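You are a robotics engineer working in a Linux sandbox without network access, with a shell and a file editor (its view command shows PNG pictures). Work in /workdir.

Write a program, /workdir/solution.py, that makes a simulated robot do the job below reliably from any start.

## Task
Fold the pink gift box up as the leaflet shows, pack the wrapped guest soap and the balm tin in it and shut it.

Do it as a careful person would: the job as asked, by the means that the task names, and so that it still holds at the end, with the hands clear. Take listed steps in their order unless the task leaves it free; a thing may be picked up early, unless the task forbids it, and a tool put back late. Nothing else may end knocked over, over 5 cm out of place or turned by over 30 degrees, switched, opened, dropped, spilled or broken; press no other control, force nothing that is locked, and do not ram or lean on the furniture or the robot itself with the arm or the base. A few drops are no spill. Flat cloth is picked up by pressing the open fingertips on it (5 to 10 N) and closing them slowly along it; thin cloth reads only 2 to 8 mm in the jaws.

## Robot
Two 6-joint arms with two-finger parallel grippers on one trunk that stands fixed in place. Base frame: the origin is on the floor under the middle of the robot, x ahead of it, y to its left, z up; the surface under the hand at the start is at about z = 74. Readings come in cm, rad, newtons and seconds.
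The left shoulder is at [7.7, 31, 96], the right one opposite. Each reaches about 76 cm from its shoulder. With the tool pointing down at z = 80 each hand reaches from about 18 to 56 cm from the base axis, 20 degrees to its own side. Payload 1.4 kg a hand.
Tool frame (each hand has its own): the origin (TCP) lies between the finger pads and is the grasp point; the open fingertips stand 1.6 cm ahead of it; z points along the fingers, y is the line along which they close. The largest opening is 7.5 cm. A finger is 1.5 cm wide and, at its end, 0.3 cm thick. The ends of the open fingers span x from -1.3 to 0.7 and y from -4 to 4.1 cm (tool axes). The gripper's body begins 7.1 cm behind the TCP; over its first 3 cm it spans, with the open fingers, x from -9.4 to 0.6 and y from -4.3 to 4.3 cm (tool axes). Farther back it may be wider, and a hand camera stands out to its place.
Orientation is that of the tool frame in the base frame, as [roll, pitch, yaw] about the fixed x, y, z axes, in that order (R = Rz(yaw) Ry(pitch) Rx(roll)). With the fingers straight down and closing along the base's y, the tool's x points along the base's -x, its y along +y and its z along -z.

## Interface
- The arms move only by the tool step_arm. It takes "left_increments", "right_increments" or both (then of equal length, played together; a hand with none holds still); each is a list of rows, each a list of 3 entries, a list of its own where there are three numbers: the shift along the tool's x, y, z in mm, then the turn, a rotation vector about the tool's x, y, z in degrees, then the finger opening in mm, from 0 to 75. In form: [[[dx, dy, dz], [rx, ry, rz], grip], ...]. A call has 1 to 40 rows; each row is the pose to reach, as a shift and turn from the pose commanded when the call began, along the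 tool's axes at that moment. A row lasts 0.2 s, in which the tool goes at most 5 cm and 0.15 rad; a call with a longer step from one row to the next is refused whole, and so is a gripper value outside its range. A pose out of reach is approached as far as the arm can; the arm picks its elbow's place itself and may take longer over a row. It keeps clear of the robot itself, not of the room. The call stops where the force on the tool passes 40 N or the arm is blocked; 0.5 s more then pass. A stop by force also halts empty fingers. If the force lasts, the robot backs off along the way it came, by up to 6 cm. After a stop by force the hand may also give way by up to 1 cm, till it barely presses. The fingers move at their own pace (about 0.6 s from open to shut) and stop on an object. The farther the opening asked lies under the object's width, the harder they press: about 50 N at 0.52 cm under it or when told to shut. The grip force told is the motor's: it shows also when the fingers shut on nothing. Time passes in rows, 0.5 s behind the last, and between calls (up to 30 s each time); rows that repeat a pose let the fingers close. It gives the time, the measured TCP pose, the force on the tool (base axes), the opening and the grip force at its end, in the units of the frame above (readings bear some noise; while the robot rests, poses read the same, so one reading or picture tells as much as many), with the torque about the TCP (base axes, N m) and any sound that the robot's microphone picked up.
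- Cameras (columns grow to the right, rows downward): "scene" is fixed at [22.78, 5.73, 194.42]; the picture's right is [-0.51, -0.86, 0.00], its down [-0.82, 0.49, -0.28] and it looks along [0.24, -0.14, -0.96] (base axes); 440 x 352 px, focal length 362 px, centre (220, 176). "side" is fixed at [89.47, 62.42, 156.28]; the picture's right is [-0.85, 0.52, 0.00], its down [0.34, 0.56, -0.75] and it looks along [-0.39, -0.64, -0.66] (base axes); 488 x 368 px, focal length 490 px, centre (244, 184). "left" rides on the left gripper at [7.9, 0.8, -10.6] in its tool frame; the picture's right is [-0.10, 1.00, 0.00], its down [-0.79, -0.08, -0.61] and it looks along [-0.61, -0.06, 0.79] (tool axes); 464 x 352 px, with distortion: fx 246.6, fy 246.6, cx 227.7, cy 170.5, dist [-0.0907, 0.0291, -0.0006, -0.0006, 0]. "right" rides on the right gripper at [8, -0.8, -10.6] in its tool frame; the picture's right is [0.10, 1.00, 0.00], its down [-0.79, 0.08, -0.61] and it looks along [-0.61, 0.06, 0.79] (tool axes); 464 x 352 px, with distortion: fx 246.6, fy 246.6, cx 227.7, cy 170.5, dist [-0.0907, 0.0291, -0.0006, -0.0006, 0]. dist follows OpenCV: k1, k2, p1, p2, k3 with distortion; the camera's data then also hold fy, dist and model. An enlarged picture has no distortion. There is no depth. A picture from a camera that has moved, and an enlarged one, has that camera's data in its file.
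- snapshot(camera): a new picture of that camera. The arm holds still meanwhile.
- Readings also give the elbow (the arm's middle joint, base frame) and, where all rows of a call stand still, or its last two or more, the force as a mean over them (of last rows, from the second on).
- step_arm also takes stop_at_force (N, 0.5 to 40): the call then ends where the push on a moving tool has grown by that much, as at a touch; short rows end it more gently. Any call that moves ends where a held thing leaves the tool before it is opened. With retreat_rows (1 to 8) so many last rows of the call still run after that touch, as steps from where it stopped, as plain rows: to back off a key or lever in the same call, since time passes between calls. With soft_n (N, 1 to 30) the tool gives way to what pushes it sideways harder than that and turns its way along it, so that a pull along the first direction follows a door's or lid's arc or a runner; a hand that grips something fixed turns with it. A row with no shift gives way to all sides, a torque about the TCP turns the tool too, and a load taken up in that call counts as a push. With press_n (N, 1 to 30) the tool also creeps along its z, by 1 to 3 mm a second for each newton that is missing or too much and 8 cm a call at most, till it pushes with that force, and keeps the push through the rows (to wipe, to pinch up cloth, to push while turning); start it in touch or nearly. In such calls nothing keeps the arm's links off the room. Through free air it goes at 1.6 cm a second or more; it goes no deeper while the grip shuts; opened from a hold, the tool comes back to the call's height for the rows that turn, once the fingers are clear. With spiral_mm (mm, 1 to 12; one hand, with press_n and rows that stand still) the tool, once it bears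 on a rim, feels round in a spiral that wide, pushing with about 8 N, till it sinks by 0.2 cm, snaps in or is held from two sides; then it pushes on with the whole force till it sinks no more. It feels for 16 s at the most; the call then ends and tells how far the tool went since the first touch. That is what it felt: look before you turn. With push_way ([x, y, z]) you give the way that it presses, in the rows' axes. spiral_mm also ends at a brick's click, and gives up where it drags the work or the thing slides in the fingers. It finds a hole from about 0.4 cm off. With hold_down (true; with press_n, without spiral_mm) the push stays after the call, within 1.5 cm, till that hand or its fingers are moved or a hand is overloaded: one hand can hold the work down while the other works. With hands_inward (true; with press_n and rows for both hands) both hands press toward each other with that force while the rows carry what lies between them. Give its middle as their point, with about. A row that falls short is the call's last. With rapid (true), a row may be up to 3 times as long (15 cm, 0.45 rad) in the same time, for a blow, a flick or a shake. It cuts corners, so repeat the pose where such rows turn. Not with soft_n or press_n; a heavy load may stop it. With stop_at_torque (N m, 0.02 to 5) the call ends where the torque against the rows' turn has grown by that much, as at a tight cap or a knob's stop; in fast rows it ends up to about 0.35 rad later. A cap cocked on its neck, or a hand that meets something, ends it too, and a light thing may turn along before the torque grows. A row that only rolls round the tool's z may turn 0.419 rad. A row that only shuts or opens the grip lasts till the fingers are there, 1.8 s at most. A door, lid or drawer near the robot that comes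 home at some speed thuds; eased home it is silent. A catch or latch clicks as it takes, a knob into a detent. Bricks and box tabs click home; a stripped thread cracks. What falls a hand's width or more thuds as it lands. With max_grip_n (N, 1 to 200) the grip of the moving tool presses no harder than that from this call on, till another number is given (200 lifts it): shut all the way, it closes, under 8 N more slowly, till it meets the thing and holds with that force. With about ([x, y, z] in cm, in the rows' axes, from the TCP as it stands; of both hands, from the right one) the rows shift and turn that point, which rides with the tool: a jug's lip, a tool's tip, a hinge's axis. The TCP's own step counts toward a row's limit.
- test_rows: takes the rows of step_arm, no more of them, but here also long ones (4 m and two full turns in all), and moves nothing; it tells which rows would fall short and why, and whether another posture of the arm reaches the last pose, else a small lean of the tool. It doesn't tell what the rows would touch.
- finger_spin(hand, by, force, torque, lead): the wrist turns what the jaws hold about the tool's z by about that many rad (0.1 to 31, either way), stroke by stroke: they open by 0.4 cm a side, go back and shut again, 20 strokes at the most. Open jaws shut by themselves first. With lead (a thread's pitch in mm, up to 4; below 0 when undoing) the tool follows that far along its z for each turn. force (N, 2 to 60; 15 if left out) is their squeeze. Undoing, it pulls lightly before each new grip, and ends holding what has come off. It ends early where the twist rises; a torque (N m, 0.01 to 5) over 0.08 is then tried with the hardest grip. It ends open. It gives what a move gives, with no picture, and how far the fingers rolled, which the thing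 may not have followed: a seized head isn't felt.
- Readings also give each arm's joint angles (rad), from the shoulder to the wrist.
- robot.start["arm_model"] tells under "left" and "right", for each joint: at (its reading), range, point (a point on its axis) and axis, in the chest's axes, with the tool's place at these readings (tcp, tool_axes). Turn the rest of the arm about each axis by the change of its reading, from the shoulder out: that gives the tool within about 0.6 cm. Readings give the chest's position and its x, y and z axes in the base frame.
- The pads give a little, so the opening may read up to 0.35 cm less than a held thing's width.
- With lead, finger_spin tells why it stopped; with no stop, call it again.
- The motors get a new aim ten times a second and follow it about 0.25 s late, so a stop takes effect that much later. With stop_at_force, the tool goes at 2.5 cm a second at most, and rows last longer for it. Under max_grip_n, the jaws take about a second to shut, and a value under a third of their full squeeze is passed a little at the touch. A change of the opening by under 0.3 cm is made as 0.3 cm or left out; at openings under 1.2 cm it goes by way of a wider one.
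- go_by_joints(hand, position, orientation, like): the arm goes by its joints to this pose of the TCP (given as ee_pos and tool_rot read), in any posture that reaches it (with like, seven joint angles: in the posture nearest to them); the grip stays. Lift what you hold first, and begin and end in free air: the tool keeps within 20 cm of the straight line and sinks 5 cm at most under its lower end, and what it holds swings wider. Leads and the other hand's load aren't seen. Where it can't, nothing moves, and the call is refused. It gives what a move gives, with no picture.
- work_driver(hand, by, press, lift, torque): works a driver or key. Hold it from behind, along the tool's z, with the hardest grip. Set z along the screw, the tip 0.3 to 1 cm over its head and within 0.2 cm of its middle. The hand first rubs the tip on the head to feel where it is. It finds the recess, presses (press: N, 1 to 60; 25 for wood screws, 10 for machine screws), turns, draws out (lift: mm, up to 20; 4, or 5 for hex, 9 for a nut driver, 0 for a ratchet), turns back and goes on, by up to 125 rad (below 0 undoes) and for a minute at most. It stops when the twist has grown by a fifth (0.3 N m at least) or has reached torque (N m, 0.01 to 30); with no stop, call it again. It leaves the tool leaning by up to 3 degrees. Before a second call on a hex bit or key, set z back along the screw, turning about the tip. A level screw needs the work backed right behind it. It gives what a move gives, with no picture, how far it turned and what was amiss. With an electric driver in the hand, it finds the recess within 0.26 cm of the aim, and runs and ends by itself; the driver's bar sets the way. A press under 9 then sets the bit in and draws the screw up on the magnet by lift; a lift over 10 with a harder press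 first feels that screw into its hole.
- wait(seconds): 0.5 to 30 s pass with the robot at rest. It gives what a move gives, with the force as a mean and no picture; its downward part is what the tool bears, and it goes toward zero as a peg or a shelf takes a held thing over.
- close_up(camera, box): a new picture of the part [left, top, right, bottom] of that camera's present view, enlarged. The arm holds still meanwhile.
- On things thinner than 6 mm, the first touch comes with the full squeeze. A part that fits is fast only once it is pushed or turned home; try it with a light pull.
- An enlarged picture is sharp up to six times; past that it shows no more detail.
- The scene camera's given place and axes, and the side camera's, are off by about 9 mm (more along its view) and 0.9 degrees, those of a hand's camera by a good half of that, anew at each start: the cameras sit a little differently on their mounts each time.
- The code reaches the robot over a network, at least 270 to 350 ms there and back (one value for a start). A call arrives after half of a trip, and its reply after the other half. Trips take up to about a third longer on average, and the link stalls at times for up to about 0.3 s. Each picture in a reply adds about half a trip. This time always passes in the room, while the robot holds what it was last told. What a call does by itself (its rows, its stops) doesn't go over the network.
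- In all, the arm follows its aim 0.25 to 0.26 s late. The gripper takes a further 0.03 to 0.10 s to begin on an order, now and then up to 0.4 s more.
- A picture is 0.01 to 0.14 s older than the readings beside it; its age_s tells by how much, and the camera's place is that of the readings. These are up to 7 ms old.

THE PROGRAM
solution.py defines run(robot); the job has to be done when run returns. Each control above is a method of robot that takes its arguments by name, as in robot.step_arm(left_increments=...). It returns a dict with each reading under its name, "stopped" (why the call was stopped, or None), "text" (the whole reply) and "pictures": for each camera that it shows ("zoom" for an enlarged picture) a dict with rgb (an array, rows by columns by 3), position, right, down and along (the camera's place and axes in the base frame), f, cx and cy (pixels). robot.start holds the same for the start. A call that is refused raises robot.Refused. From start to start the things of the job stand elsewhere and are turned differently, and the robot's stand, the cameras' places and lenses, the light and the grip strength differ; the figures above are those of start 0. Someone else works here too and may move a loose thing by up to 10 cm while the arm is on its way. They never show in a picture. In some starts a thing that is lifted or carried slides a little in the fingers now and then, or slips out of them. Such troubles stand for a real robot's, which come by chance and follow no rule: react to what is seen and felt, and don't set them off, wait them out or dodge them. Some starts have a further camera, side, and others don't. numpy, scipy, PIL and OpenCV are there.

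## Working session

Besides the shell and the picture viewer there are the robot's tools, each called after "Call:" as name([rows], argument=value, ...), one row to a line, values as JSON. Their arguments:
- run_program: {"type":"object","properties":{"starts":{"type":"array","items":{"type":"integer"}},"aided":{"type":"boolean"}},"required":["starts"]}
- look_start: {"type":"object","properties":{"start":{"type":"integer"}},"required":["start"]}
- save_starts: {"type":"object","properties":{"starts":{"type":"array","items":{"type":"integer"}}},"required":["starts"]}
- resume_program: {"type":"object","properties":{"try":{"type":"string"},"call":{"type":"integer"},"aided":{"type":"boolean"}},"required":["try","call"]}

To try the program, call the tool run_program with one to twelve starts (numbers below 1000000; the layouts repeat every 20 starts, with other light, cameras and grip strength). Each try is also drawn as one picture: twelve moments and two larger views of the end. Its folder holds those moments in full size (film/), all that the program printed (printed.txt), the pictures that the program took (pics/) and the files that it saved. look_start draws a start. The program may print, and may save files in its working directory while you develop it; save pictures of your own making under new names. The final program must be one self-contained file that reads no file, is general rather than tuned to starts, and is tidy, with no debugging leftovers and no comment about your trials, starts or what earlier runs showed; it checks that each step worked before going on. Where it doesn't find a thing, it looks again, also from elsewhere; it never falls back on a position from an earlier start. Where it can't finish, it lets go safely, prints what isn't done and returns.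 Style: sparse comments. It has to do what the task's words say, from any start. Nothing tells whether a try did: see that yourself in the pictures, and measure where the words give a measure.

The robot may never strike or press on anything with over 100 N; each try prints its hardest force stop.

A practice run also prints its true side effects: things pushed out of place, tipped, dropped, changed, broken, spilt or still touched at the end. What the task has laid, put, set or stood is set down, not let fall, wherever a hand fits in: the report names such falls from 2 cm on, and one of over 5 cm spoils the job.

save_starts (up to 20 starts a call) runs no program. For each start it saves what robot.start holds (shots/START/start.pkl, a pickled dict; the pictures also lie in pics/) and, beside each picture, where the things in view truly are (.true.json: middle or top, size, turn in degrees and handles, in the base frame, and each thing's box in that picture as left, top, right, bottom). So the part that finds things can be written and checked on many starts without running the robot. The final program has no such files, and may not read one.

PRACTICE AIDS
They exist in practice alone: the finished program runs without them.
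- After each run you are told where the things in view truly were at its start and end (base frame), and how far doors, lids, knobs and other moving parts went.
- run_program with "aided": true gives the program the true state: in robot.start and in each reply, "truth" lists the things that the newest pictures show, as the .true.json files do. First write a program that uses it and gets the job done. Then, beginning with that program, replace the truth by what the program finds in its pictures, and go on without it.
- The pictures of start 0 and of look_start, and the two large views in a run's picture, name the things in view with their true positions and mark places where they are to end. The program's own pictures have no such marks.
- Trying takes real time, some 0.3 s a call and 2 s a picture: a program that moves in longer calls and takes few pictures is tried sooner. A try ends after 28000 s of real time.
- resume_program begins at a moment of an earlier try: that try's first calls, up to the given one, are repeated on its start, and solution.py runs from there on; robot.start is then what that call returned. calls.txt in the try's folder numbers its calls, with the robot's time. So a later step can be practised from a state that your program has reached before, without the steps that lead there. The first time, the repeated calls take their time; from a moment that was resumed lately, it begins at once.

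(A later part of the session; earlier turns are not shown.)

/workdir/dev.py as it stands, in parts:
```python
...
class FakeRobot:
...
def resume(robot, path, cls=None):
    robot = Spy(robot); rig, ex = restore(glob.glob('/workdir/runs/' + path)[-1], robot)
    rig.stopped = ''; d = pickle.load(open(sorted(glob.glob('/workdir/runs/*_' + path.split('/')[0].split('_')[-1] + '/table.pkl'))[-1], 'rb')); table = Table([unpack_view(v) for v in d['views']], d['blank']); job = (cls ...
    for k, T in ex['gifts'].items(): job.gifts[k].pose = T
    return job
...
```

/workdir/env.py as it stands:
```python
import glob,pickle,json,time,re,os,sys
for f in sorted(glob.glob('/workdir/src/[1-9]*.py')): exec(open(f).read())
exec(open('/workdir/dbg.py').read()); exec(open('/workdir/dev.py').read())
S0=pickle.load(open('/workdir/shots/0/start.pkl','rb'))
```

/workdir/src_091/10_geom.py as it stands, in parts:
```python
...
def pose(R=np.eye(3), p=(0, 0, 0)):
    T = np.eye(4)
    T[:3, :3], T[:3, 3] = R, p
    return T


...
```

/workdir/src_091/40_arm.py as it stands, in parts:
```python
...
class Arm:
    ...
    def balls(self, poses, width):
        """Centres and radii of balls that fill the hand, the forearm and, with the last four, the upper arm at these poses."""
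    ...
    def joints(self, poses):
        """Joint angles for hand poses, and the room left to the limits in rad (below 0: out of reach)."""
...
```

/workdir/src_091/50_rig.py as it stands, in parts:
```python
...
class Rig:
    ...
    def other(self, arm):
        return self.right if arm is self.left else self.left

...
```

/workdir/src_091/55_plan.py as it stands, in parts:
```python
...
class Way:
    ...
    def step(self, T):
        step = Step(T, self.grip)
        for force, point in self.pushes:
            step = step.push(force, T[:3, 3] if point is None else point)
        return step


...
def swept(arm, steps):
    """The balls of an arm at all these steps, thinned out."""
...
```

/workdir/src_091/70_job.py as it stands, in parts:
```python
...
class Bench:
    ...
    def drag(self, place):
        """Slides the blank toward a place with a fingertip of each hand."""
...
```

```bash
cd /workdir; export OMP_NUM_THREADS=1 OPENBLAS_NUM_THREADS=1; ./lg.py '091:*' 'fold_ear' 330 full | grep -v "^carry\|carry \[" | cut -c1-330
```

```text
== 091_start10
room [2.5 0.9 2 1.1] [2.4 1.7 1.7 1.7] -5 22 23 23 16 16 16 11 14 14 14 16 lag2.5  => feL=10 x=40.4 y=-22.0 yaw=-15.2 [n320]
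fold_ear front earL room [2 2.2 2 1] [2.6 3.2 1.4 1.4] 10 36 53 77 98 115 143 172 146 120 100 90 lag1.9  => front=76 feL=90 [n346]
room [0.9 2.2 2 0.5] [1.3 4.9 2 1.2] -17 13 30 31 31 34 36 53 54 54 47 40 34 34 lag3.6  => back=90 beL=28 wL=-1 x=34.2 y=-21.4 yaw=14.9 [n396]
fold_ear back earL room [2.3 1.4 1.4 0.6] [1.4 2.9 1.8 0.9] 28 54 88 109 126 142 164 172 156 131 117 95 lag1.0  => back=76 feL=80 beL=93 [n423]
fold_ear front earR room [1.8 1.2 2 1] [1.1 1.8 2 1] -5 19 41 69 98 119 141 163 140 119 107 87 lag0.6  => front=76 feR=85 [n452]
room [0.7 2.4 2 0.3] [1.3 3.2 1.3 0.8] -11 15 23 44 74 101 121 138 152 172 145 130 117 100 lag0.6  => front=82 back=66 beR=91 [n500]
== 091_start11
room [2.4 1.2 2 0.8] [2.5 1.4 1.7 1.5] -2 31 37 40 24 24 24 24 24 24 24 22 lag2.8 err308 feL-14  => feL=19 x=39.9 y=-21.8 yaw=-12.1 [n308]
fold_ear front earL room [2 2.5 2 1] [2.4 1.6 1.7 1.6] 19 39 50 79 103 120 141 166 143 120 103 87 lag2.4  => front=76 feL=86 [n335]
room [0.8 2.1 2 0.5] [1.3 5 2 1.2] -13 15 34 51 72 96 117 140 160 172 150 124 112 95 lag1.2  => back=76 beL=92 [n384]
fold_ear front earR room [2 1.1 1.8 0.9] [1 2.5 1.5 1.1] -5 15 37 70 101 121 143 163 143 122 109 90 lag0.7  => front=74 feR=85 [n412]
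fold_ear back earR room [0.8 2.3 2 0] [0.9 1.5 2 1] -10 11 24 51 74 102 120 137 151 170 148 129 117 101 lag0.6  => back=67 beR=89 [n442]
== 091_start14
== 091_start15
room [1.5 1.1 2 0.8] [3.4 2.6 1.2 1.1] -6 3 28 58 82 108 127 140 168 146 123 106 88 lag1.0  => front=74 feL=88 [n317]
room [0.8 1.8 1.2 0.4] [2.4 3.9 1.8 1.5] -15 19 33 50 73 93 113 140 160 172 154 122 109 93 lag1.0  => beL=92 [n365]
fold_ear front earR room [1.7 0.9 1.6 1.3] [0.7 2.8 1.2 0.9] -6 -4 16 43 72 101 120 141 162 138 121 107 87 lag0.5  => front=74 feR=84 [n394]
fold_ear back earR room [0.4 3.3 2 -0.1] [0.7 2.4 1.2 0.8] -6 16 25 44 69 96 116 133 146 163 143 125 113 96 lag0.6  => back=63 beR=85 [n425]
== 091_start16
room [2.4 1.1 2 1.2] [2.5 1.5 1.7 1.6] -4 32 59 80 104 124 139 162 141 120 103 85 lag1.4  => front=73 feL=84 [n371]
room [0.7 2.4 2 0.4] [1.3 5.2 2 1.3] -14 14 33 37 71 95 114 138 160 172 150 124 111 94 lag0.9  => back=76 beL=92 [n420]
fold_ear front earR room [2 0.9 1.3 1.2] [1.1 2.9 1.2 1] -4 18 41 70 100 120 139 159 137 119 106 87 lag0.5  => front=74 feR=82 [n450]
room [0.7 2.6 2 0.3] [1.6 1.1 1.2 1.1] -10 12 22 43 68 96 117 135 148 170 142 126 114 97 lag0.7  => front=83 back=66 beR=89 [n498]
== 091_start8
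room [2.5 0.8 2 1.2] [2.4 1.6 1.7 1.8] -1 18 17 17 13 13 13 7 13 14 14 12 lag2.3  => feL=6 x=40.7 y=-22.0 yaw=-15.4 [n337]
fold_ear front earL room [1.8 2.4 2 0.9] [2.6 3.4 1.6 1.4] 8 34 53 79 98 119 146 172 146 121 102 90 lag1.8  => front=72 feL=90 [n364]
room [0.8 2.3 2 0.5] [1.3 5 2 1.3] -12 16 33 33 34 34 35 52 53 53 52 37 31 30 lag3.8  => back=90 beL=27 x=34.2 yaw=17.2 [n413]
fold_ear back earL room [2.4 1.3 2 0.6] [1.5 3.3 1.6 0.8] 29 56 81 103 125 144 157 172 150 128 114 96 lag1.1  => back=76 beL=92 [n441]
fold_ear front earR room [1.8 1.3 2 1.1] [0.9 2.5 1.5 1.7] -2 16 40 66 94 116 138 162 139 119 105 85 lag0.6  => front=76 feR=84 [n467]
room [0.7 2.4 1.6 0.3] [1.5 2.9 0.7 1.3] -12 13 24 38 68 99 119 137 152 172 145 129 116 98 lag0.8  => back=66 beR=91 [n513]
```

```bash
cd /workdir; export OMP_NUM_THREADS=1 OPENBLAS_NUM_THREADS=1; python t58.py 091_start8 337 front_earL 091_start8 413 back_earL 091_start16 371 front_earL 091_start16 420 back_earL 091_start8 467 front_earR 2>&1 | cut -c1-170
```

```text
091_start8 337 front earL believed front 79
  f84 -1 yaw0 [-7.2 12.7 -0.4] z [ 0.7 -0.6  0.4] x [0.6 0.8 0.1] lag [ 0.  -0.1  0. ]
  f97 18 yaw0 [-8.7 11.9 -0. ] z [ 0.6 -0.4  0.7] x [ 0.6  0.8 -0. ] lag [-0.6  0.6 -1. ]
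  f98 17 yaw-3 [-8.7 10.5 -0.1] z [ 0.6 -0.4  0.7] x [ 0.6  0.8 -0. ] lag [ 0.3  0.8 -0.7]
  f98 17 yaw-3 [-8.1  9.5 -0.1] z [ 0.6 -0.6  0.6] x [ 0.7  0.7 -0.1] lag [1.6 0.4 0.1]
  f100 13 yaw-8 [-8.1  8.2 -1.1] z [ 0.7 -0.7  0.2] x [0.7 0.7 0.1] lag [ 1.5 -0.3 -0. ]
  f100 13 yaw-9 [-8.   7.2 -1.3] z [ 0.7 -0.7  0.2] x [0.7 0.7 0.1] lag [ 1.7 -0.7 -0.1]
  f99 13 yaw-9 [-7.7  5.5 -1.6] z [ 0.7 -0.7  0.2] x [0.7 0.7 0.1] lag [ 1.9 -0.4 -0.1]
  f98 7 yaw-9 [-7.1  4.5 -2.4] z [ 0.7 -0.7  0.1] x [0.7 0.7 0.1] lag [ 1.6 -0.3  0.3]
  f99 13 yaw-9 [-7.3  4.9 -1.6] z [ 0.7 -0.7  0.2] x [0.7 0.7 0.1] lag [2.3 0.2 0.3]
091_start8 413 back earL believed back 79
  b79 -12 yaw1 [ 7.7 12.  -1.3] z [-0.3 -0.9 -0.2] x [-0.2 -0.2  1. ] lag [ 0.1 -0.1  0.9]
  b88 16 yaw1 [ 8.8 11.9 -0.5] z [-0.5 -0.7  0.4] x [0.2 0.4 0.9] lag [ 0.8  0.2 -0.2]
  b94 33 yaw1 [ 8.4 12.2 -0.4] z [-0.5 -0.6  0.7] x [0.3 0.6 0.7] lag [0.6 0.2 0.3]
  b94 33 yaw1 [ 8.6 11.7 -0.2] z [-0.5 -0.6  0.7] x [0.3 0.6 0.7] lag [-0.9 -0.2  0.2]
  b94 34 yaw4 [ 8.8  9.6 -0.3] z [-0.5 -0.7  0.6] x [0.3 0.4 0.8] lag [-2.  -0.1 -0.1]
  b95 34 yaw4 [ 9.4  8.2 -0.3] z [-0.5 -0.8  0.2] x [0.2 0.1 1. ] lag [-2.7 -0.7 -0.7]
  b94 35 yaw4 [ 9.2  7.4 -0.1] z [-0.5 -0.8  0.2] x [0.2 0.1 1. ] lag [-2.8 -1.2 -0.6]
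  b93 52 yaw4 [ 8.9  6.3 -0. ] z [-0.5 -0.8  0.2] x [0.2 0.1 1. ] lag [-3.  -1.8 -0.6]
  b93 53 yaw4 [ 8.2  5.4 -0. ] z [-0.5 -0.8  0.2] x [0.2 0.1 1. ] lag [-2.9 -2.1 -0.2]
  b88 53 yaw4 [ 7.9  4.7 -0.2] z [-0.5 -0.9  0.2] x [0.1 0.1 1. ] lag [-2.7 -2.3  0.1]
  b93 52 yaw5 [ 7.7  5.2 -0. ] z [-0.5 -0.8  0.2] x [0.2 0.1 1. ] lag [-3.  -1.9  0.4]
091_start16 371 front earL believed front 87
  f84 -4 yaw0 [-7.4 12.8 -0.3] z [ 0.8 -0.4  0.3] x [0.4 0.9 0.1] lag [-0.1 -0.  -0.1]
  f91 32 yaw0 [-8.2 12.3 -0.2] z [ 0.7 -0.5  0.6] x [ 0.7  0.7 -0.3] lag [-0.8  0.6 -0.8]
  f93 59 yaw0 [-8.8 12.2 -0.4] z [ 0.7 -0.1  0.7] x [ 0.7  0.5 -0.5] lag [-0.7  0.7 -1.1]
  f90 80 yaw0 [-8.4 12.4 -0.5] z [0.7 0.1 0.7] x [ 0.7  0.2 -0.7] lag [-0.3  0.4 -0.7]
  f81 104 yaw0 [-7.4 12.4 -0.6] z [0.7 0.1 0.7] x [ 0.7 -0.3 -0.6] lag [-0.   0.2 -0.3]
  f77 124 yaw0 [-7.2 12.3 -0.3] z [0.6 0.1 0.8] x [ 0.7 -0.6 -0.4] lag [ 0.4  0.4 -0.2]
  f75 139 yaw0 [-7.2 12.3 -0.2] z [0.6 0.3 0.8] x [ 0.7 -0.7 -0.2] lag [ 0.4  0.2 -0.2]
  f73 162 yaw0 [-7.2 12.3 -0.2] z [0.6 0.5 0.6] x [ 0.6 -0.8  0.1] lag [0.5 0.1 0.1]
  f73 141 yaw0 [-7.  12.3 -0.5] z [0.6 0.3 0.8] x [ 0.6 -0.7 -0.2] lag [ 0.4  0.2 -0.1]
091_start16 420 back earL believed back 78
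  b80 -14 yaw0 [ 8.1 12.4 -1.3] z [-0.3 -0.9 -0.3] x [-0.5 -0.1  0.9] lag [-0.1 -0.2  0.4]
  b87 14 yaw0 [ 8.8 12.1 -0.6] z [-0.3 -0.8  0.4] x [-0.4  0.5  0.7] lag [ 0.6  0.2 -0.3]
  b92 33 yaw0 [ 8.7 12.3 -0.5] z [-0.3 -0.8  0.5] x [-0.3  0.6  0.8] lag [0.5 0.2 0. ]
  b94 37 yaw1 [ 8.9 11.9 -0.4] z [-0.3 -0.7  0.6] x [-0.2  0.7  0.7] lag [-0.6 -0.2 -0.1]
  b92 71 yaw1 [ 9.  11.8 -0.1] z [-0.3 -0.3  0.9] x [-0.3  0.9  0.2] lag [-0.2  0.3 -0.3]
  b89 95 yaw1 [ 8.4 12.1  0.1] z [-0.3 -0.2  0.9] x [-0.3  1.   0.1] lag [0.  0.2 0.2]
  b81 114 yaw1 [ 8.1 12.1  0.1] z [-0.2 -0.1  1. ] x [-0.3  0.9  0. ] lag [-0.1  0.1  0.1]
  b76 138 yaw1 [ 8.1 12.  -0.1] z [-0.2  0.3  0.9] x [-0.4  0.9 -0.3] lag [-0.3 -0.1 -0.2]
  b76 160 yaw1 [ 7.9 12.2 -0.3] z [-0.2  0.6  0.8] x [-0.1  0.8 -0.6] lag [-0.2 -0.  -0.1]
  b76 172 yaw1 [ 7.  12.1 -0.2] z [-0.3  0.5  0.8] x [-0.   0.8 -0.6] lag [ 0.3 -0.2  0.7]
  b76 150 yaw1 [ 7.3 12.2 -0.3] z [-0.4  0.4  0.8] x [-0.1  0.9 -0.5] lag [ 0.  -0.1  0.5]
091_start8 467 front earR believed front 86
  f84 -2 yaw18 [ -7.2 -12.7  -0.6] z [0.8 0.5 0.3] x [-0.3  0.9 -0.4] lag [ 0.1 -0.   0. ]
  f84 16 yaw18 [ -7.3 -12.5  -0.1] z [0.8 0.4 0.4] x [-0.3  0.9 -0.1] lag [ 0.3 -0.  -0. ]
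  f86 40 yaw18 [ -7.2 -12.2  -0.2] z [0.8 0.1 0.5] x [-0.3  0.9  0.3] lag [0.4 0.  0.3]
  f86 66 yaw18 [ -7.5 -12.4  -0.3] z [0.8 0.3 0.5] x [-0.5  0.8  0.4] lag [0.1 0.4 0. ]
  f84 94 yaw18 [ -7.  -12.1  -0.5] z [0.8 0.1 0.6] x [-0.6  0.5  0.7] lag [0.1 0.5 0.4]
  f80 116 yaw18 [ -6.9 -12.3  -0.6] z [ 0.8 -0.1  0.6] x [-0.6  0.2  0.8] lag [-0.1  0.4  0.3]
  f78 138 yaw18 [ -6.9 -12.1  -0.7] z [ 0.8 -0.3  0.6] x [-0.6 -0.2  0.8] lag [0.  0.4 0.2]
  f76 162 yaw17 [ -6.9 -12.2  -0.8] z [ 0.8 -0.5  0.4] x [-0.6 -0.5  0.6] lag [-0.2  0.2  0.2]
  f76 139 yaw17 [ -7.  -12.3  -0.7] z [ 0.8 -0.3  0.6] x [-0.6 -0.2  0.8] lag [0.  0.2 0. ]
```

```bash
cd /workdir; cat src/40_arm.py; sed -n '1,125p' src/50_rig.py
```

```text
# ---------------------------------------------------------------- the arms
# A hand's pose is that of the tool's axes at the middle of the fingertips.

TIP = shift(z=1.6)
BEAM = cuboid((-6, 16), (-43, 43), (82, 89.3))
TRUNK = cuboid((-6, 16), (-43, 43), (70, 89.3))
SHOULDER = cuboid((0, 12), (25, 35), (89, 103))
MAST = cuboid((-6, 8), (-6, 6), (89, 170))
BALL = cuboid((-1, 0, 1), (-1, 0, 1), (-1, 0, 1))
BALL = BALL[BALL.any(1)] / norm(BALL[BALL.any(1)], axis=1)[:, None]

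# Errors of an arm: joint zeros, sag under weight, base shift and tilt, camera shift and turn.
USUAL_ERROR = np.r_[np.zeros(6), 0.001, 0.001, 0.005, 0.011, np.zeros(11)]
ERROR_SPREAD = np.r_[[0.02] * 6, 0.003, 0.003, 0.01, 0.01, [0.4] * 3, [0.005] * 2, [0.8] * 3, [0.012] * 3]
JOINT_STIFFNESS = np.array([80, 80, 80, 10, 10, 10.0])
MOST_GIVE = 0.29


class Step:
    """A hand's pose, its opening in cm (None: as before), and the force and torque (N cm) that it should exert."""

    def __init__(self, pose, grip=None, force=(0, 0, 0), torque=(0, 0, 0)):
        self.pose, self.grip, self.force, self.torque = pose, grip, np.array(force, float), np.array(torque, float)

    def toward(self, other, t):
        return Step(blend(self.pose, other.pose, t), self.grip + t * (other.grip - self.grip),
                    self.force + t * (other.force - self.force), self.torque + t * (other.torque - self.torque))

    def push(self, force, point):
        """The same step with a further force, exerted at that point."""
        return Step(self.pose, self.grip, self.force + force, self.torque + np.cross(point - self.pose[:3, 3], force))

    def placed(self, T):
        return Step(T @ self.pose, self.grip, T[:3, :3] @ self.force, T[:3, :3] @ self.torque)


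def hand_hulls(width):
    """Convex parts of a hand in its own axes: fingers, body, motor, stalk and camera."""
    parts = []
    for k in (-1, 1):
        rings = [cuboid((x, 0.6), (k * width / 2, k * (width / 2 + thick)), (z,))
                 for z, x, thick in ((0, -0.6, 0.3), (-5, -3.8, 1.6), (-8.7, -8.5, 2.2))]
        parts += [np.r_[rings[0], rings[1]], np.r_[rings[1], rings[2]]]
    return parts + [cuboid((-9.4, 0.6), (-4.3, 4.3), (-8.7, -12)), cuboid((-8, -0.8), (-3.6, 3.6), (-12, -19)),
                    cuboid((0, 8), (-1.3, 1.3), (-11.5, -14)), cuboid((6.5, 11), (-2.6, 2.6), (-11, -15.5))]


def hand_balls(width):
    """Balls that fill a hand, as rows of x, y, z and radius in its own axes."""
    balls = []
    for z in (-0.15, -0.9, -1.7, -2.7, -3.8, -5, -6.3, -7.6):
        r, x = (np.interp(-z, (0, 5, 8.7), values) for values in ((0.15, 0.8, 1.1), (-0.6, -3.8, -8.5)))
        balls += [(x, k * (width / 2 + r), z, r) for x in np.linspace(x + r, 0.6 - r, 2 + int(-z / 2.6)) for k in (-1, 1)]
    balls += [(*p, 1.8) for p in cuboid((-7.8, -4.4, -1), (-2.7, 0, 2.7), (-10.4,))]
    edges = cuboid((-8.9, -6.1, -2.7, 0.1), (-3.8, 3.8), (-9.2,)), cuboid((-8.9, 0.1), (-1.35, 1.35), (-9.2,))
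    balls += [(*p, 0.65) for p in np.r_[edges + (cuboid((-8.9, 0.1), (-3.8, 3.8), (-11.5,)),)]]
    balls += [(x, 0, -12.6, 1.3) for x in (1.5, 3.5, 5.5)]
    return np.array(balls + [(8.7, 0, -13, 2.3), (-4.4, 0, -14, 3.8), (-4.4, 0, -18.2, 4)])


class Arm:
    """An arm's kinematics, its errors, its readings and the pose it was last told."""

    def __init__(self, start, name):
        self.name, self.side = name, 1 if name == 'left' else -1
        model = start['arm_model'][name]
        chest = pose(np.array(start['chest axes']).T, start['chest position'])
        self.live = [i for i, axis in enumerate(model['axis']) if any(axis)]
        self.zero, self.range = np.array(model['at'])[self.live], np.array(model['range'])[self.live]
        self.points = apply(chest, np.array(model['point'])[self.live])
        axes = np.array(model['axis'])[self.live] @ chest[:3, :3].T
        self.axes = axes / norm(axes, axis=1)[:, None]
        self.skews = np.cross(np.eye(3), self.axes[:, None])
        self.home = chest @ pose(Rotation.from_matrix(np.array(model['tool_axes']).T).as_matrix(), model['tcp'])
        T, p, _ = self.chain(np.radians([0, 0, 90, 0, 90, 0]))
        self.shoulder, self.offset = np.r_[p[0, :2], p[1, 2]], p[1, 0] - p[0, 0]
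        self.upper, self.fore, self.neck = norm(p[2] - p[1]), norm(p[3] - p[2]), p[4, 0] - p[3, 0]
        self.crook = np.arctan2(p[3, 2] - p[2, 2], p[3, 0] - p[2, 0])
        self.wrist = apply(inv(T @ TIP), p[3] + (self.neck, 0, 0))
        self.error = USUAL_ERROR.copy()
        self.note(start)
        self.mount = inv(self.read) @ camera_pose(start['pictures'][name])
        self.aim, self.step = self.read, Step(self.now(), self.width)

    def note(self, reply):
        self.q = np.array(reply[self.name + '_joint angles'])[self.live]
        self.read = pose(Rotation.from_euler('xyz', reply[self.name + '_tool_rot']).as_matrix(),
                         reply[self.name + '_ee_pos'])
        self.width, self.squeeze = reply[self.name + '_width'], reply[self.name + '_gripper_force']

    def chain(self, q):
        """The tool's pose and each joint's point and axis, for one set of joint angles or many."""
        angles = (q - self.zero)[..., None, None]
        R = np.eye(3) + np.sin(angles) * self.skews + (1 - np.cos(angles)) * (self.skews @ self.skews)
        links = np.zeros(q.shape + (4, 4))
        links[..., :3, :3], links[..., 3, 3] = R, 1
        links[..., :3, 3] = self.points - (R @ self.points[..., None])[..., 0]
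        for j in range(1, 6):
            links[..., j, :, :] = links[..., j - 1, :, :] @ links[..., j, :, :]
        points = (links[..., :3, :3] @ self.points[..., None])[..., 0] + links[..., :3, 3]
        return links[..., 5, :, :] @ self.home, points, (links[..., :3, :3] @ self.axes[..., None])[..., 0]

    def balls(self, poses, width):
        """Centres and radii of balls that fill the hand, the forearm and, with the last four, the upper arm at these poses."""
        hand, q = hand_balls(width), self.joints(poses)[0]
        centres = spread(poses, hand[:, :3])
        swing, slope = -self.side * q[:, 0], np.cumsum(q[:, 1:4], 1)

        def toward(angle):
            return np.c_[np.sin(angle) * np.cos(swing), np.sin(angle) * np.sin(swing), np.cos(angle)]

        root = self.shoulder + self.offset * toward(0 * swing + np.pi / 2)
        upper = [root + t * self.upper * toward(slope[:, 0]) for t in (0.25, 0.5, 0.75, 1)]
        elbow = upper[-1] + 4 * toward(slope[:, 1] - np.pi / 2)
        wrist, motor = centres[:, -1] - self.neck * toward(slope[:, 2]), centres[:, -1] + 6.3 * toward(slope[:, 2] - np.pi / 2)
        links = [motor, (motor + wrist) / 2] + [wrist + t * (elbow - wrist) for t in np.linspace(0, 1, 7)]
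        return np.concatenate([centres, np.stack(links + upper, 1)], 1), np.r_[hand[:, 3], 4.2, 3.5, [4.5] * 11]

    def joints(self, poses):
        """Joint angles for hand poses, and the room left to the limits in rad (below 0: out of reach)."""
        R = poses[..., :3, :3]
        w = poses[..., :3, 3] + R @ self.wrist - self.shoulder
        swing = np.arctan2(w[..., 1], w[..., 0])
        c, s = np.cos(swing)[..., None], np.sin(swing)[..., None]
        ahead, aside = c * R[..., 0, :] + s * R[..., 1, :], c * R[..., 1, :] - s * R[..., 0, :]
        pitch = np.arctan2(-R[..., 2, 2], ahead[..., 2])
        pitch = np.where(pitch < -np.pi / 2, pitch + 2 * np.pi, pitch)
        r = np.hypot(w[..., 0], w[..., 1]) - self.offset - self.neck * np.cos(pitch)
        z = w[..., 2] + self.neck * np.sin(pitch)
        span = np.hypot(r, z)
        bend = np.arccos(np.clip((span ** 2 - self.upper ** 2 - self.fore ** 2) / (2 * self.upper * self.fore), -1, 1))
        lean = np.arctan2(r, z) - np.arctan2(self.fore * np.sin(bend), self.upper + self.fore * np.cos(bend))
        q = np.stack([-self.side * swing, lean, bend + self.crook, pitch - lean - bend - self.crook + np.pi / 2,
                      np.pi / 2 + self.side * np.arcsin(np.clip(aside[..., 2], -1, 1)),
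                      self.side * np.arctan2(-aside[..., 0], aside[..., 1])], -1)
        room = np.minimum(q - self.range[:, 0], self.range[:, 1] - q).min(-1)
        return q, np.minimum(room, (self.upper + self.fore - 0.5 - span) / 10)

    def loads(self, q):
        """Rough torques of the arm's own weight on its joints, but for the first and the last."""
        T, p, axes = self.chain(q)
        hand = spread(T, np.array([[-4.35, 0, -9]]))
        centres = np.concatenate([(p[..., 1:3, :] + p[..., 2:4, :]) / 2, p[..., 4:, :], hand], -2)
        borne = np.triu(np.ones((4, 5))) * (1.3, 1.0, 0.45, 0.4, 0.7)
        levers = borne @ centres - borne.sum(1)[:, None] * p[..., 1:5, :]
        return np.sum(np.cross(levers, (0, 0, -0.0981)) * axes[..., 1:5, :], -1)

    def sag(self, q, error, loads=None):
        """How far the joints truly are from their readings."""
        loads = self.loads(q) if loads is None else loads
        return error[:6] + (error[6:10] * loads) @ np.eye(6)[1:5]

    def base(self, error):
        return shift(*error[10:13]) @ about(self.shoulder, rmat([*error[13:15], 0]))

    def true_tool(self, q, error, loads=None):
        return self.base(error) @ self.chain(q + self.sag(q, error, loads))[0]

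    def now(self):
        """Where the hand truly is."""
        return self.true_tool(self.q, self.error) @ inv(self.chain(self.q)[0]) @ self.read @ TIP

    def camera(self):
        return self.now() @ inv(TIP) @ self.mount @ nudge(self.error[15:])

    def give(self, q, force, torque):
        """How far the joints yield under a load at the fingertips, and how far that turns the hand."""
        T, points, axes = self.chain(q)
        give = (np.cross(axes, (T @ TIP)[..., None, :3, 3] - points) @ force + axes @ torque) / 100 / JOINT_STIFFNESS
        return give, norm((give[..., None] * axes).sum(-2), axis=-1)

    def told(self, poses, force, torque):
        """The hand poses to command so that the hand truly comes to these, exerting that force and torque."""
        q = self.joints(inv(self.base(self.error)) @ poses)[0]
        q = q - self.sag(q, self.error)
        give, turn = self.give(q, force, torque)
        give /= np.maximum(1, turn / MOST_GIVE)[..., None]
        return self.chain(q + give)[0] @ inv(self.true_tool(q, self.error)) @ poses

    def order(self, step):
        return self.told(step.pose, step.force, step.torque) @ inv(TIP)

    def forget_aim(self):
        self.aim, self.step = self.read, Step(self.now(), self.step.grip)

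    def hulls(self, own_view=False):
        T = self.now()
        parts = [apply(T, part) for part in hand_hulls(self.width)]
        if own_view:
            return parts[:5]
        _, p, axes = self.chain(self.q)
        crook = p[2] - 4 * np.cross(axes[2], p[3] - p[2]) / self.fore
        p = [p[1], p[2], crook, p[3], apply(T, self.wrist), p[4] + (p[4] - apply(T, self.wrist)) / 4]
        return parts + [np.r_[a + 5.5 * BALL, b + 5.5 * BALL] for a, b in zip(p, p[1:])]


def hand_points(width):
    parts = hand_hulls(width)
    return np.concatenate([np.unique((p[:, None] + p[None]).reshape(-1, 3) / 2, axis=0) for p in parts])


HAND = hand_points(7.5)


def beam_gap(poses):
    """The room between hands at these poses and the beam or what stands on it."""
    points = np.einsum('...ij,nj->...ni', poses[..., :3, :3], HAND) + poses[..., None, :3, 3]
    points[..., 1] = abs(points[..., 1])
    return np.min([norm(np.maximum(0, np.maximum(block.min(0) - points, points - block.max(0))), axis=-1).min(-1)
                   for block in (BEAM, SHOULDER, MAST)], 0)


def row_count(A, B, pace, turn):
    way = twist(inv(A) @ B)
    return max(norm(way[:3]) / pace, np.degrees(norm(way[3:])) / turn)


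def lowest(T):
    return apply(T, HAND)[:, 2].min() - TABLE


class Rig:
    """Moves the arms and takes pictures, allowing for the errors of arms and cameras."""

    def __init__(self, robot):
        self.robot = robot
        self.left, self.right = self.arms = Arm(robot.start, 'left'), Arm(robot.start, 'right')
        scene = robot.start['pictures']['scene']
        self.scene_picture, self.scene_pose = scene, camera_pose(scene)
        self.heard = self.stopped = ''

    def other(self, arm):
        return self.right if arm is self.left else self.left

    def play(self, rows, free=False, **options):
        """Runs a row of steps with each arm; False if the motion was cut short."""
        orders = {arm: [(arm.aim, arm.step.grip)] for arm in rows}
        for i in range(max(len(steps) for steps in rows.values())):
            steps = {arm: r[min(i, len(r) - 1)] for arm, r in rows.items()}
            ends = {arm: (orders[arm][-1][0], arm.order(step)) for arm, step in steps.items()}
            count = int(max(row_count(*e, 4.7, 8.2) for e in ends.values())) + 1
            for arm, step in steps.items():
                orders[arm] += [(blend(*ends[arm], (n + 1) / count), step.grip) for n in range(count)]
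                arm.step = step
        for first in range(1, len(orders[arm]), 40):
            arguments = dict(options)
            for arm, all_rows in orders.items():
                part = all_rows[first:first + 40]
                ways = [(twist(inv(arm.aim) @ T), grip) for T, grip in part]
                arguments[arm.name + '_increments'] = [
                    [(10 * w[:3]).tolist(), np.degrees(w[3:]).tolist(), float(np.clip(10 * grip, 0, 75))]
                    for w, grip in ways]
                arm.aim = part[-1][0]
            reply = self.robot.step_arm(**arguments)
            self.heard, self.stopped = self.heard + reply['text'], reply['stopped'] or ''
            for arm in self.arms:
                arm.note(reply)
            if reply['stopped'] or 'out of reach' in reply['text']:
                for arm in orders:
                    arm.forget_aim()
                return False
        for arm in orders if free else ():
            arm.aim = blend(arm.aim, arm.read, 0.6)
        return True

    def move(self, paths, pace=2.0, turn=6.0, hold=1, **options):
        """Takes each hand through its steps on straight lines, in time with the other hand."""
        rows = {arm: [arm.step] for arm in paths}
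        for i in range(max(len(path) for path in paths.values())):
            legs = {}
            for arm, path in paths.items():
                a, b = rows[arm][-1], path[min(i, len(path) - 1)]
                legs[arm] = a, Step(b.pose, a.grip if b.grip is None else b.grip, b.force, b.torque)
            count = int(max(max(row_count(a.pose, b.pose, pace, turn), norm(a.force - b.force) / 2.5)
                            for a, b in legs.values())) + 1
            for arm, (a, b) in legs.items():
                rows[arm] += [a.toward(b, (n + 1) / count) for n in range(count)]
        return self.play({arm: r[1:] + r[-1:] * hold for arm, r in rows.items()}, **options)

    def route(self, arm, goal, clear):
        """Poses that lead through the air to the goal, with the hand that high over the table on the way."""
        def raised(T, height):
            best = T
            for rise in np.arange(1, height - lowest(T) + 1):
                for back in range(12):
                    inward = (arm.shoulder - T[:3, 3]) * (1, 1, 0)
                    higher = shift(*(inward / norm(inward) * back + (0, 0, rise))) @ T
                    if arm.joints(higher)[1] > 0.02:
                        best = higher
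                        break
            return best

        start = arm.step.pose
        for height in np.arange(clear, 36, 3):
            a, b = raised(start, height), raised(goal, height)
            qa, qb = arm.joints(a)[0], arm.joints(b)[0]
            across = [arm.chain(qa + t * (qb - qa))[0] @ TIP for t in np.linspace(0, 1, 9)[1:-1]]
            ends = min(beam_gap(start), beam_gap(goal), 2.5)
            if beam_gap(np.array(across)).min() >= ends and min(map(lowest, across)) > clear - 2:
                break
        return [a, *across, b, goal]

    def travel(self, goals, clear=10.0):
        """Brings each hand to its step by way of the given height."""
        for _ in range(2):
            rows = {}
            for arm, goal in goals.items():
                poses = [arm.step.pose, *self.route(arm, goal.pose, clear)]
                time = np.cumsum([0] + [row_count(A, B, 3.8, 7) + 1e-6 for A, B in zip(poses, poses[1:])])
                marks = np.interp(np.linspace(0, time[-1], int(time[-1]) + 2)[1:-1], time, np.arange(len(time)))
                rows[arm] = [Step(blend(poses[int(m)], poses[int(m) + 1], m % 1), goal.grip if m > 1 else arm.step.grip)
                             for m in marks] + [goal] * 3
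            if self.play(rows, free=True):
                return
        raise Trouble('an arm could not get where it was sent')

    def look(self, arm):
        view = View(self.robot.snapshot(camera=arm.name)['pictures'][arm.name], arm.camera())
        view.hide(arm.hulls(own_view=True) + self.other(arm).hulls() + [BEAM])
        return view
```

```bash
cd /workdir; sed -n '140,300p' src/60_moves.py; grep -h "OOR" runs/091_start16/log.txt | tr -s ' ' | cut -c1-900 | head -5
```

```text
def hold_way(states, spots, force):
    """Presses the box down at one of the spots; on top of a wall the hand leans away from the lid."""
    B, (_, v, height) = box_axes(states[0]), spots[0]
    poses = np.concatenate([any_turn(apply(B, spot)) for spot in spots])
    if height > 1:
        poses = poses[abs(np.sign(v) * poses[:, :3, 2] @ B[:3, 1] + 0.62) < 0.16]
    return Way(poses, states, 0, [(force * bearing(states[0], spots[0]), None)])


def floor_spots(us, vs):
    return cuboid(us, vs, (CARD,))


def drag_ways(states, uv):
    """Slides the flat blank through these places with a fingertip pressed on it."""
    points = [apply(box_axes(state), (*uv, CARD)) for state in states]
    upright = TURNS[:, 2, 2] < -cos(40)

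    def way(i, rise=0.0, force=0 * UP):
        poses = any_turn(points[i] + rise * UP)[upright]
        digging = np.maximum(0, poses[:, :2, 2] @ force[:2])
        return Way(poses, [states[i]], 0, [(force, None)], 12, digging + 0.2 * poses[:, 2, 2])

    ways = [way(0, 2), way(0), way(0, 0, -4 * UP)]
    ways += [way(i, 0, 2.2 * d / (norm(d) + 0.1) - 4 * UP) for i, d in enumerate(np.diff(points, axis=0), 1)]
    return ways + [way(-1), way(-1, 3)]


def wall_grips(state, v, depth=2.0):
    """Hand poses that pinch the front wall from above."""
    T = on_panel(state, 'front', -12.45 + depth, v) @ shift(z=CARD / 2)
    return np.array([T @ pose(ry(90) @ rz(90) @ ry(lean) @ rz(spin)) for lean in range(-45, 46, 15) for spin in (0, 180)])


def off_wall(state):
    """The shift that draws the fingers up off the front wall."""
    return shift(*-3.6 * on_panel(state, 'front', 0, 0)[:3, 0])


def pinch_way(states, vs, force):
    """Holds the box down by its front wall and keeps that upright."""
    poses = np.concatenate([wall_grips({**states[0], 'front': 89.3}, v, 2.5) for v in vs])
    return Way(poses, [{**state, 'front': 89.3} for state in states], 2.5, [(-force * UP, None)])


def upright_ways(state, k):
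    """Stands the back wall up by a push on the wing."""
    now = state['back']
    angles = [(now, 1.5), *((a, 0) for a in np.linspace(now, 99, 4)), (93, 0), (87, 0), (87, 1.5)]
    return [poke({**state, 'back': a}, 'wing' + SIDES[k], (18.0, 10.0 * k), 0, off) for a, off in angles]


def roll_ways(state, k):
    """Rolls a raised side over its ears: one finger turns the inner wall down, the other backs the outer wall."""
    outer, top, inner = (name + SIDES[k] for name in ('outer', 'top', 'inner'))
    B = box_axes(state) @ pose(rz(90 * k))
    level, crease = B[:3, :3], apply(B, (8.82, 0, 0))

    def way(wall, fold, load=0.0, off=0.0):
        tilt = min(62, np.interp(fold, (10, 45, 70, 95, 115, 135, 150), (62, 55, 40, 25, 12, 4, 0)) + 90 - wall)
        folds = {**state, outer: wall, top: min(90, 0.8 * fold), inner: fold - min(90, 0.8 * fold)}
        T = on_panel(folds, inner, -0.8, k * np.interp(fold, (0, 90), (19.6, 20.6)))
        point, force, inward = apply(T, (0, 0, -off)), load * T[:3, 2], on_panel(folds, outer, 0, 0)[:3, 2]
        grip = min(7.0, ((point - crease) @ inward + 0.2 + off) / cos(tilt + wall - 90))
        grip = grip if fold > 30 else np.interp(wall, (45, 90), (1, 6.5))
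        backing = max(0, 26 + np.cross(point - crease, force) @ level[:, 1]) / 6.5 * (fold > 60 and load > 0)
        poses = [pose(level @ ry(tilt) @ rx(lean) @ rz(90 * flip) @ DOWN, point) @ shift(y=-flip * grip / 2)
                 for flip in (-1, 1) for lean in k * np.arange(-40, 1, 8)]
        return Way(poses, [folds if fold < 30 else {**state, outer: 0, top: 0, inner: 0}], grip,
                   [(force, point), (backing * inward, crease + 6.5 * np.cross(level[:, 1], inward))], 25)

    now, begun = state[outer], state[top] + state[inner]
    ways = [way(now, begun, 0, 1.8), way(now, begun), way((now + 90) / 2, begun + 1, 1), way(90, begun + 7, 2.5)]
    ways += [way(90, fold, 4.2) for fold in (45, 70, 95, 115, 135, 150, 162) if fold > begun + 15]
    return ways + [astride(state, k)]


def astride(state, k, grip=1.6, rise=0.0):
    """Puts the fingers to either side of a rolled wall."""
    B = box_axes(state) @ pose(rz(90 * k), (-0.8, 8.5 * k, 2.3 + rise))
    poses = [B @ pose(rx(lean) @ rz(90 * flip) @ DOWN) for flip in (-1, 1) for lean in k * np.arange(-40, 1, 8)]
    return Way(poses, [{**state, **{name + SIDES[k]: 90 for name in ('outer', 'top', 'inner')}}], grip, turn=8)


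def strip_way(state, k):
    """Presses on the top of a rolled wall, with the fingertips across it and bearing on its inner edge."""
    B, spot = box_axes(state), (-0.5, 8.3 * k, 7.25)
    poses = any_turn(apply(B, spot))
    outward = k * poses[:, :3, 0] @ B[:3, 1]
    slope = poses[:, 2, 0] * np.sign(outward)
    return Way(poses, [state], 0, [(30 * bearing(state, spot), None)], extra=1 - abs(outward) + slope ** 2 + 8 * np.maximum(0, -slope))


def rim_spots(k):
    return cuboid((-2, 0, 2), (8.5 * k,), (7.1,))


def brush(state, v, facing, force=0.0, slope=0.0, off=0.0, yields=20):
    """Sets the side of the shut fingers against the tuck's edge; it faces, and pushes, so many degrees downward."""
    B = box_axes(state)[:3, :3]
    ends, roots = cuboid((0.6, -0.6), (-0.3, 0.3), (0,)), cuboid((0.6, -3.8), (-1.6, 1.6), (-5,))
    normal, push = (B @ ry(a)[:, 0] for a in (facing, slope))
    point = on_panel(state, 'tuck', 29.4, v)[:3, 3] - off * normal
    marks, ridges = ((TURNS @ rows.T).transpose(0, 2, 1) for rows in (0.6 * ends + 0.4 * roots, roots - ends))
    first = np.arange(len(TURNS)), np.argmax(marks @ normal, 1)
    ridge = ridges[first] @ B
    miss = abs(np.degrees(np.arctan2(ridge[:, 0], ridge[:, 2])) - facing)
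    good = (miss < 8) & (abs(ridge[:, 1]) < 0.7 * ridge[:, 2])
    poses = [pose(R, point - mark) for R, mark in zip(TURNS[good], marks[first][good])]
    return Way(poses, [{**state, 'tuck': state['tuck'] + yields}], 0, [(force * push, point)], 15, 0.01 * miss[good])


def lean_ways(state, v):
    """Bends the lid back while the back wall is held down, so that it will lean away from the side walls."""
    def way(lid, force=0.0, off=0.0):
        return brush({**state, 'back': 150, 'lid': lid, 'tuck': state['tuck'] - 2 * force}, v, -40, force, -60 - lid, off, -10)

    now = state['lid']
    return [way(now, off=2), way(now), way(-10, 1.4), way(-20, 1.6), way(-28, 1.6), way(-14, 0.5), way(-6), way(-6, off=2)]


def tuck_ways(state, v):
    """Brings the tuck down on the front wall, bends it over that wall and folds it on while the lid comes back up."""
    def way(lid, tuck, *push, **off):
        return brush({**state, 'lid': lid, 'tuck': tuck, 'wingL': 90, 'wingR': 90}, v, *push, **off)

    lid, tuck = state['lid'], state['tuck']
    ways = [way(lid, tuck, 35, off=1.5), way(lid, tuck, 35)]
    ways += [way(a, tuck + 3, 35, 2.5, 125 - a) for a in (60, 75, 86) if a > lid + 5]
    ways += [way(88, 18, 35, 6.2, 48), way(87, 36, 30, 6, 25), way(84, 56, 20, 5.3, 5), way(78, 76, 12, 4.6, 2),
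             way(66, 89, 10, 4.4, 6), way(54, 94, 10, 4.4, 10), way(45, 102, 12, 4.4, 14)]
    return ways + [way(45, 85, 15, 2.2, 15), way(47, 60, 20), way(47, 50, 20, off=1.5)]


def tuck_in_ways(state, v, tilt=28):
    """One finger folds the creased tuck under the lid; the other presses the lid down till the box is shut."""
    level = box_axes(state)[:3, :3] @ rz(180)
    across = level @ ry(tilt) @ (-1, 0, 0)

    def way(lid, tuck, push=0.0, press=0.0, grip=None, off=0.0, holding=True):
        folds = {**state, 'lid': lid, 'tuck': tuck, 'wingL': 90, 'wingR': 90}
        T, top = on_panel(folds, 'tuck', 27.3, v), on_panel(folds, 'lid', 20.3, v)
        low = apply(T, (0, 0, -0.15 - off)) if holding else apply(top, (0, 0, -0.1 - off)) - grip * across
        grip = grip or (top[:3, 3] - low) @ top[:3, 2] / (across @ top[:3, 2])
        poses = [pose(level @ ry(tilt) @ rx(lean) @ rz(90 * flip) @ DOWN, low + grip / 2 * across)
                 for flip in (-1, 1) for lean in range(-40, 41, 8)]
        return Way(poses, [folds], grip, [(push * T[:3, 2], low), (press * top[:3, 2], low + grip * across)], 12)

    lid, tuck = state['lid'], state['tuck']
    ways = [way(lid, tuck, grip=6, off=1.5), way(lid, tuck, grip=6), way(52, 72, 2.4, 0, 6), way(52, 88, 4.2, 0, 6),
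            way(52, 102, 5.8, 0, 6), way(52, 114, 6.2, 0, 5.5), way(54, 115, 6.2, 1.5), way(60, 114, 6, 3), way(66, 111, 5, 4)]
    return ways + [way(lid, 95, 0, press, 7, off, False)
                   for lid, press, off in ((68, 4, 0), (80, 7, 0), (91, 10, 0), (93, 13, 0), (89, 1, 0), (88, 0, 2))]


def lid_ways(state):
    """Presses the lid home."""
    angles = [(state['lid'], 0, 1.5), (state['lid'], 0, 0)]
    angles += [(a, force, 0) for a, force in ((76, 4), (84, 6)) if a > state['lid']]
    angles += [(92, 9, 0), (93, 12, 0), (90, 2, 0), (88, 0, 0), (88, 0, 2)]
    return [poke({**state, 'lid': a, 'tuck': 95}, 'lid', (21.8, 0), force, off, 0.5) for a, force, off in angles]
# raise_wall front drag [ 41. -13. -62.] [196]>> right hand OOR: row 28 (row 28: the arm would meet the other arm; short by 1.8 cm and 0.035 rad) 
# raise_wall front drag [ 41. -13. -62.] [211]>> right hand OOR: row 24 (row 24: the arm would meet the other arm; short by 1.3 cm and 0.052 rad) [212]>> right hand OOR: row 37 (row 37: the arm would meet the other arm; short by 3.1 cm and 0.035 rad) [212]>> the right forearm leant on something, up to 6 N 
# raise_wall front drag [ 41. -13. -62.] [227]>> right hand OOR: row 24 (row 24: the arm would meet the other arm; short by 1.7 cm and 0.07 rad) [228]>> right hand OOR: row 37 (row 37: the arm would meet the other arm; short by 0.4 cm and 0.0 rad) 
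# raise_wall front drag [ 41. -13. -62.] [241]>> right hand OOR: row 24 (row 24: the arm would meet the other arm; short by 1.7 cm and 0.07 rad) [242]>> right hand OOR: row 27 (row 27: the arm would meet the other arm; short by 3.1 cm and 0.052 rad) 
```

```bash
cd /workdir; export OMP_NUM_THREADS=1 OPENBLAS_NUM_THREADS=1; cat mock.py; grep -n "leant\|meet the other" runs/09*_start*/log.txt runs/088_*/log.txt runs/087_*/log.txt | sed 's/  */ /g' | grep -o "^[^:]*:[0-9]*:\|\[[0-9]*\]>> [^[]*\(leant\|other arm\)[^[]*" | cut -c1-140 | head -50
```

```text
# kinematic dry run: python mock.py RUN/ck_x.pkl [ex]   (catches Python errors only)
exec(open('/workdir/env.py').read())
os.makedirs('/tmp/mock',exist_ok=True); os.chdir('/tmp/mock'); os.system('rm -rf /tmp/mock/*')
class Mock:
    Refused=Exception
    def __init__(s): s.start=S0; s.t=0
    def reply(s,**k):
        r=dict(clock=s.t,text='',stopped=None,pictures={**S0['pictures'],'zoom':S0['pictures']['scene']})
        for a in job.rig.arms:
            T=a.order(Step(a.step.pose)); q=a.joints(T@TIP)[0]; T=a.chain(q)[0]; g=a.step.grip
            if g==0 and 'pack' in (job.tag or ''): g=job.gifts[job.tag[5:]].size[1]
            if g==0 and 'wing' in (job.tag or ''): g=.25
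            r.update({a.name+'_joint angles':np.insert(q,2,0),a.name+'_ee_pos':T[:3,3],a.name+'_tool_rot':Rotation.from_matrix(T[:3,:3]).as_euler('xyz'),a.name+'_width':g,a.name+'_gripper_force':0})
        if 'lock' in (job.tag or ''): r['text']='click click'
        return r
    def step_arm(s,**k): s.t+=1; r=s.reply(); r['pictures']={}; return r
    snapshot=close_up=wait=reply
class Dry(Dev):
    def true_state(s): return dict(s.state)
    def ck(s): ck_key(s.rig)
    def track(s,views,free): return dict(s.state),True
    def overhead(s,m): return None
    def spot(s,gift,views,centre,reach,cell=.25):
        if gift.pose is None: gift.pose=pose(rz(20),(36,12+9*gift.round,74.6))
        return True
job=resume(Mock(),sys.argv[1],Dry)
finish(job); print(open('log.txt').read()[-int(sys.argv[2]) if len(sys.argv)>2 else -1500:])
runs/091_start16/log.txt:14:
[196]>> right hand OOR: row 28 (row 28: the arm would meet the other arm; short by 1.8 cm and 0.035 rad) 
runs/091_start16/log.txt:17:
[211]>> right hand OOR: row 24 (row 24: the arm would meet the other arm; short by 1.3 cm and 0.052 rad) 
[212]>> right hand OOR: row 37 (row 37: the arm would meet the other arm; short by 3.1 cm and 0.035 rad) 
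[212]>> the right forearm leant on something, up to 6 N 
runs/091_start16/log.txt:20:
[227]>> right hand OOR: row 24 (row 24: the arm would meet the other arm; short by 1.7 cm and 0.07 rad) 
[228]>> right hand OOR: row 37 (row 37: the arm would meet the other arm; short by 0.4 cm and 0.0 rad) 
runs/091_start16/log.txt:23:
[241]>> right hand OOR: row 24 (row 24: the arm would meet the other arm; short by 1.7 cm and 0.07 rad) 
[242]>> right hand OOR: row 27 (row 27: the arm would meet the other arm; short by 3.1 cm and 0.052 rad) 
runs/091_start8/log.txt:14:
[194]>> right hand OOR: row 25 (row 25: the arm would meet the other arm; short by 0.8 cm and 0.035 rad) 
[195]>> right hand OOR: row 18 (row 18: the arm would meet the other arm; short by 3.0 cm and 0.105 rad) 
```

```bash
cd /workdir; export OMP_NUM_THREADS=1 OPENBLAS_NUM_THREADS=1; cat > t62.py <<'EOF'
from env import *
os.makedirs('/tmp/mock',exist_ok=True); os.chdir('/tmp/mock')
job=resume(FakeRobot(S0),sys.argv[1]); rig=job.rig
class Stop(Exception): pass
def play(rows,free=False,**o):
    for arm,r in rows.items():
        oth=rig.other(arm); ob=swept(oth,[oth.step]); print(arm.name,len(r))
        if arm is rig.right:
            for i,s in enumerate(r):
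                c,rad=arm.balls(s.pose[None],s.grip); c=c[0]; c2,r2=oth.balls(oth.step.pose[None],oth.step.grip); c2=c2[0]
                d=norm(c[:,None]-c2,axis=-1)-rad[:,None]-r2; a,b=np.unravel_index(d.argmin(),d.shape)
                if i>12: print(i+1,'%.1f'%d.min(),a-len(rad),b-len(r2),c[a].round(0),c2[b].round(0),arm.joints(s.pose)[0].round(2), s.pose[:3,3].round(0))
            print('left',oth.joints(oth.step.pose)[0].round(2),oth.step.pose[:3,3].round(0)); raise Stop
        arm.step=r[-1]
    return True
rig.play=play; job.settle=lambda arm,poses,goal:(setattr(arm,'step',goal),True)[1]
try: job.drag(np.array([41,-13,-62.]))
except Stop: pass
EOF
python t62.py 091_start16/ck_0193.pkl; sed -n '194,198p' runs/091_start16/calls.txt; ls runs/091_start16/film
```

```text
left 28
right 33
14 25.5 -34 -10 [ 24. -26. 119.] [ 36.  -4. 101.] [ 0.14 -0.91  2.14  0.95  1.97 -0.29] [ 26. -35. 109.]
15 24.7 -34 -9 [ 22. -25. 117.] [ 34.  -2. 103.] [ 0.36 -0.95  2.15  1.11  2.16 -0.23] [ 23. -35. 108.]
16 24.2 -34 -9 [ 20. -25. 115.] [ 34.  -2. 103.] [ 0.51 -0.97  2.16  1.2   2.28 -0.21] [ 22. -35. 108.]
17 23.6 -34 -9 [ 19. -24. 114.] [ 34.  -2. 103.] [ 0.66 -0.96  2.16  1.28  2.39 -0.18] [ 22. -35. 108.]
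18 22.7 -34 -9 [ 19. -23. 113.] [ 34.  -2. 103.] [ 0.78 -0.93  2.17  1.33  2.45 -0.17] [ 22. -34. 108.]
19 21.1 -34 -9 [ 19. -21. 112.] [ 34.  -2. 103.] [ 0.9  -0.87  2.18  1.35  2.49 -0.16] [ 23. -33. 107.]
20 19.3 -34 -9 [ 19. -19. 111.] [ 34.  -2. 103.] [ 0.98 -0.8   2.19  1.33  2.5  -0.19] [ 24. -31. 107.]
21 16.9 -34 -8 [ 19. -17. 110.] [ 31.   1. 105.] [ 1.05 -0.71  2.19  1.29  2.49 -0.19] [ 24. -28. 106.]
22 14.6 -34 -8 [ 19. -14. 108.] [ 31.   1. 105.] [ 1.09 -0.61  2.2   1.23  2.45 -0.23] [ 25. -25. 105.]
23 12.4 -26 -8 [ 20. -12. 109.] [ 31.   1. 105.] [ 1.12 -0.52  2.21  1.16  2.41 -0.25] [ 26. -22. 103.]
24 9.9 -13 -6 [ 16.  -8. 115.] [ 27.   6. 109.] [ 1.14 -0.42  2.21  1.08  2.36 -0.28] [ 26. -20. 101.]
25 7.3 -35 -8 [ 24.  -9. 108.] [ 31.   1. 105.] [ 1.15 -0.33  2.22  1.    2.31 -0.3 ] [ 26. -18.  99.]
26 5.1 -35 -8 [ 24.  -7. 106.] [ 31.   1. 105.] [ 1.16 -0.25  2.22  0.92  2.25 -0.32] [ 26. -16.  96.]
27 3.4 -13 -6 [ 18.  -2. 110.] [ 27.   6. 109.] [ 1.16 -0.15  2.22  0.84  2.2  -0.35] [ 26. -13.  94.]
28 2.1 -13 -6 [ 19.  -1. 108.] [ 27.   6. 109.] [ 1.16 -0.06  2.22  0.76  2.14 -0.37] [ 26. -12.  91.]
29 1.6 -13 -6 [ 19.   0. 105.] [ 27.   6. 109.] [ 1.16  0.03  2.24  0.68  2.08 -0.39] [ 26. -10.  88.]
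30 1.7 -13 -7 [ 20.   2. 103.] [ 29.   4. 107.] [ 1.16  0.12  2.24  0.59  2.01 -0.42] [25. -9. 86.]
31 2.2 -13 -7 [ 20.   3. 100.] [ 29.   4. 107.] [ 1.16  0.23  2.22  0.52  1.95 -0.44] [25. -7. 83.]
32 2.2 -13 -7 [ 20.   3. 100.] [ 29.   4. 107.] [ 1.16  0.23  2.22  0.52  1.95 -0.44] [25. -7. 83.]
33 2.2 -13 -7 [ 20.   3. 100.] [ 29.   4. 107.] [ 1.16  0.23  2.22  0.52  1.95 -0.44] [25. -7. 83.]
left [ 0.86  1.1   1.09  0.67  1.88 -1.7 ] [50. -6. 76.]
194 468.1 s step_arm
195 471.1 s step_arm
196 478.3 s step_arm
197 480.6 s step_arm
198 483.7 s step_arm
00_0s.png
01_42s.png
02_114s.png
03_194s.png
04_319s.png
05_532s.png
06_837s.png
07_1032s.png
08_1273s.png
09_1568s.png
10_2033s.png
11_2427s.png
```

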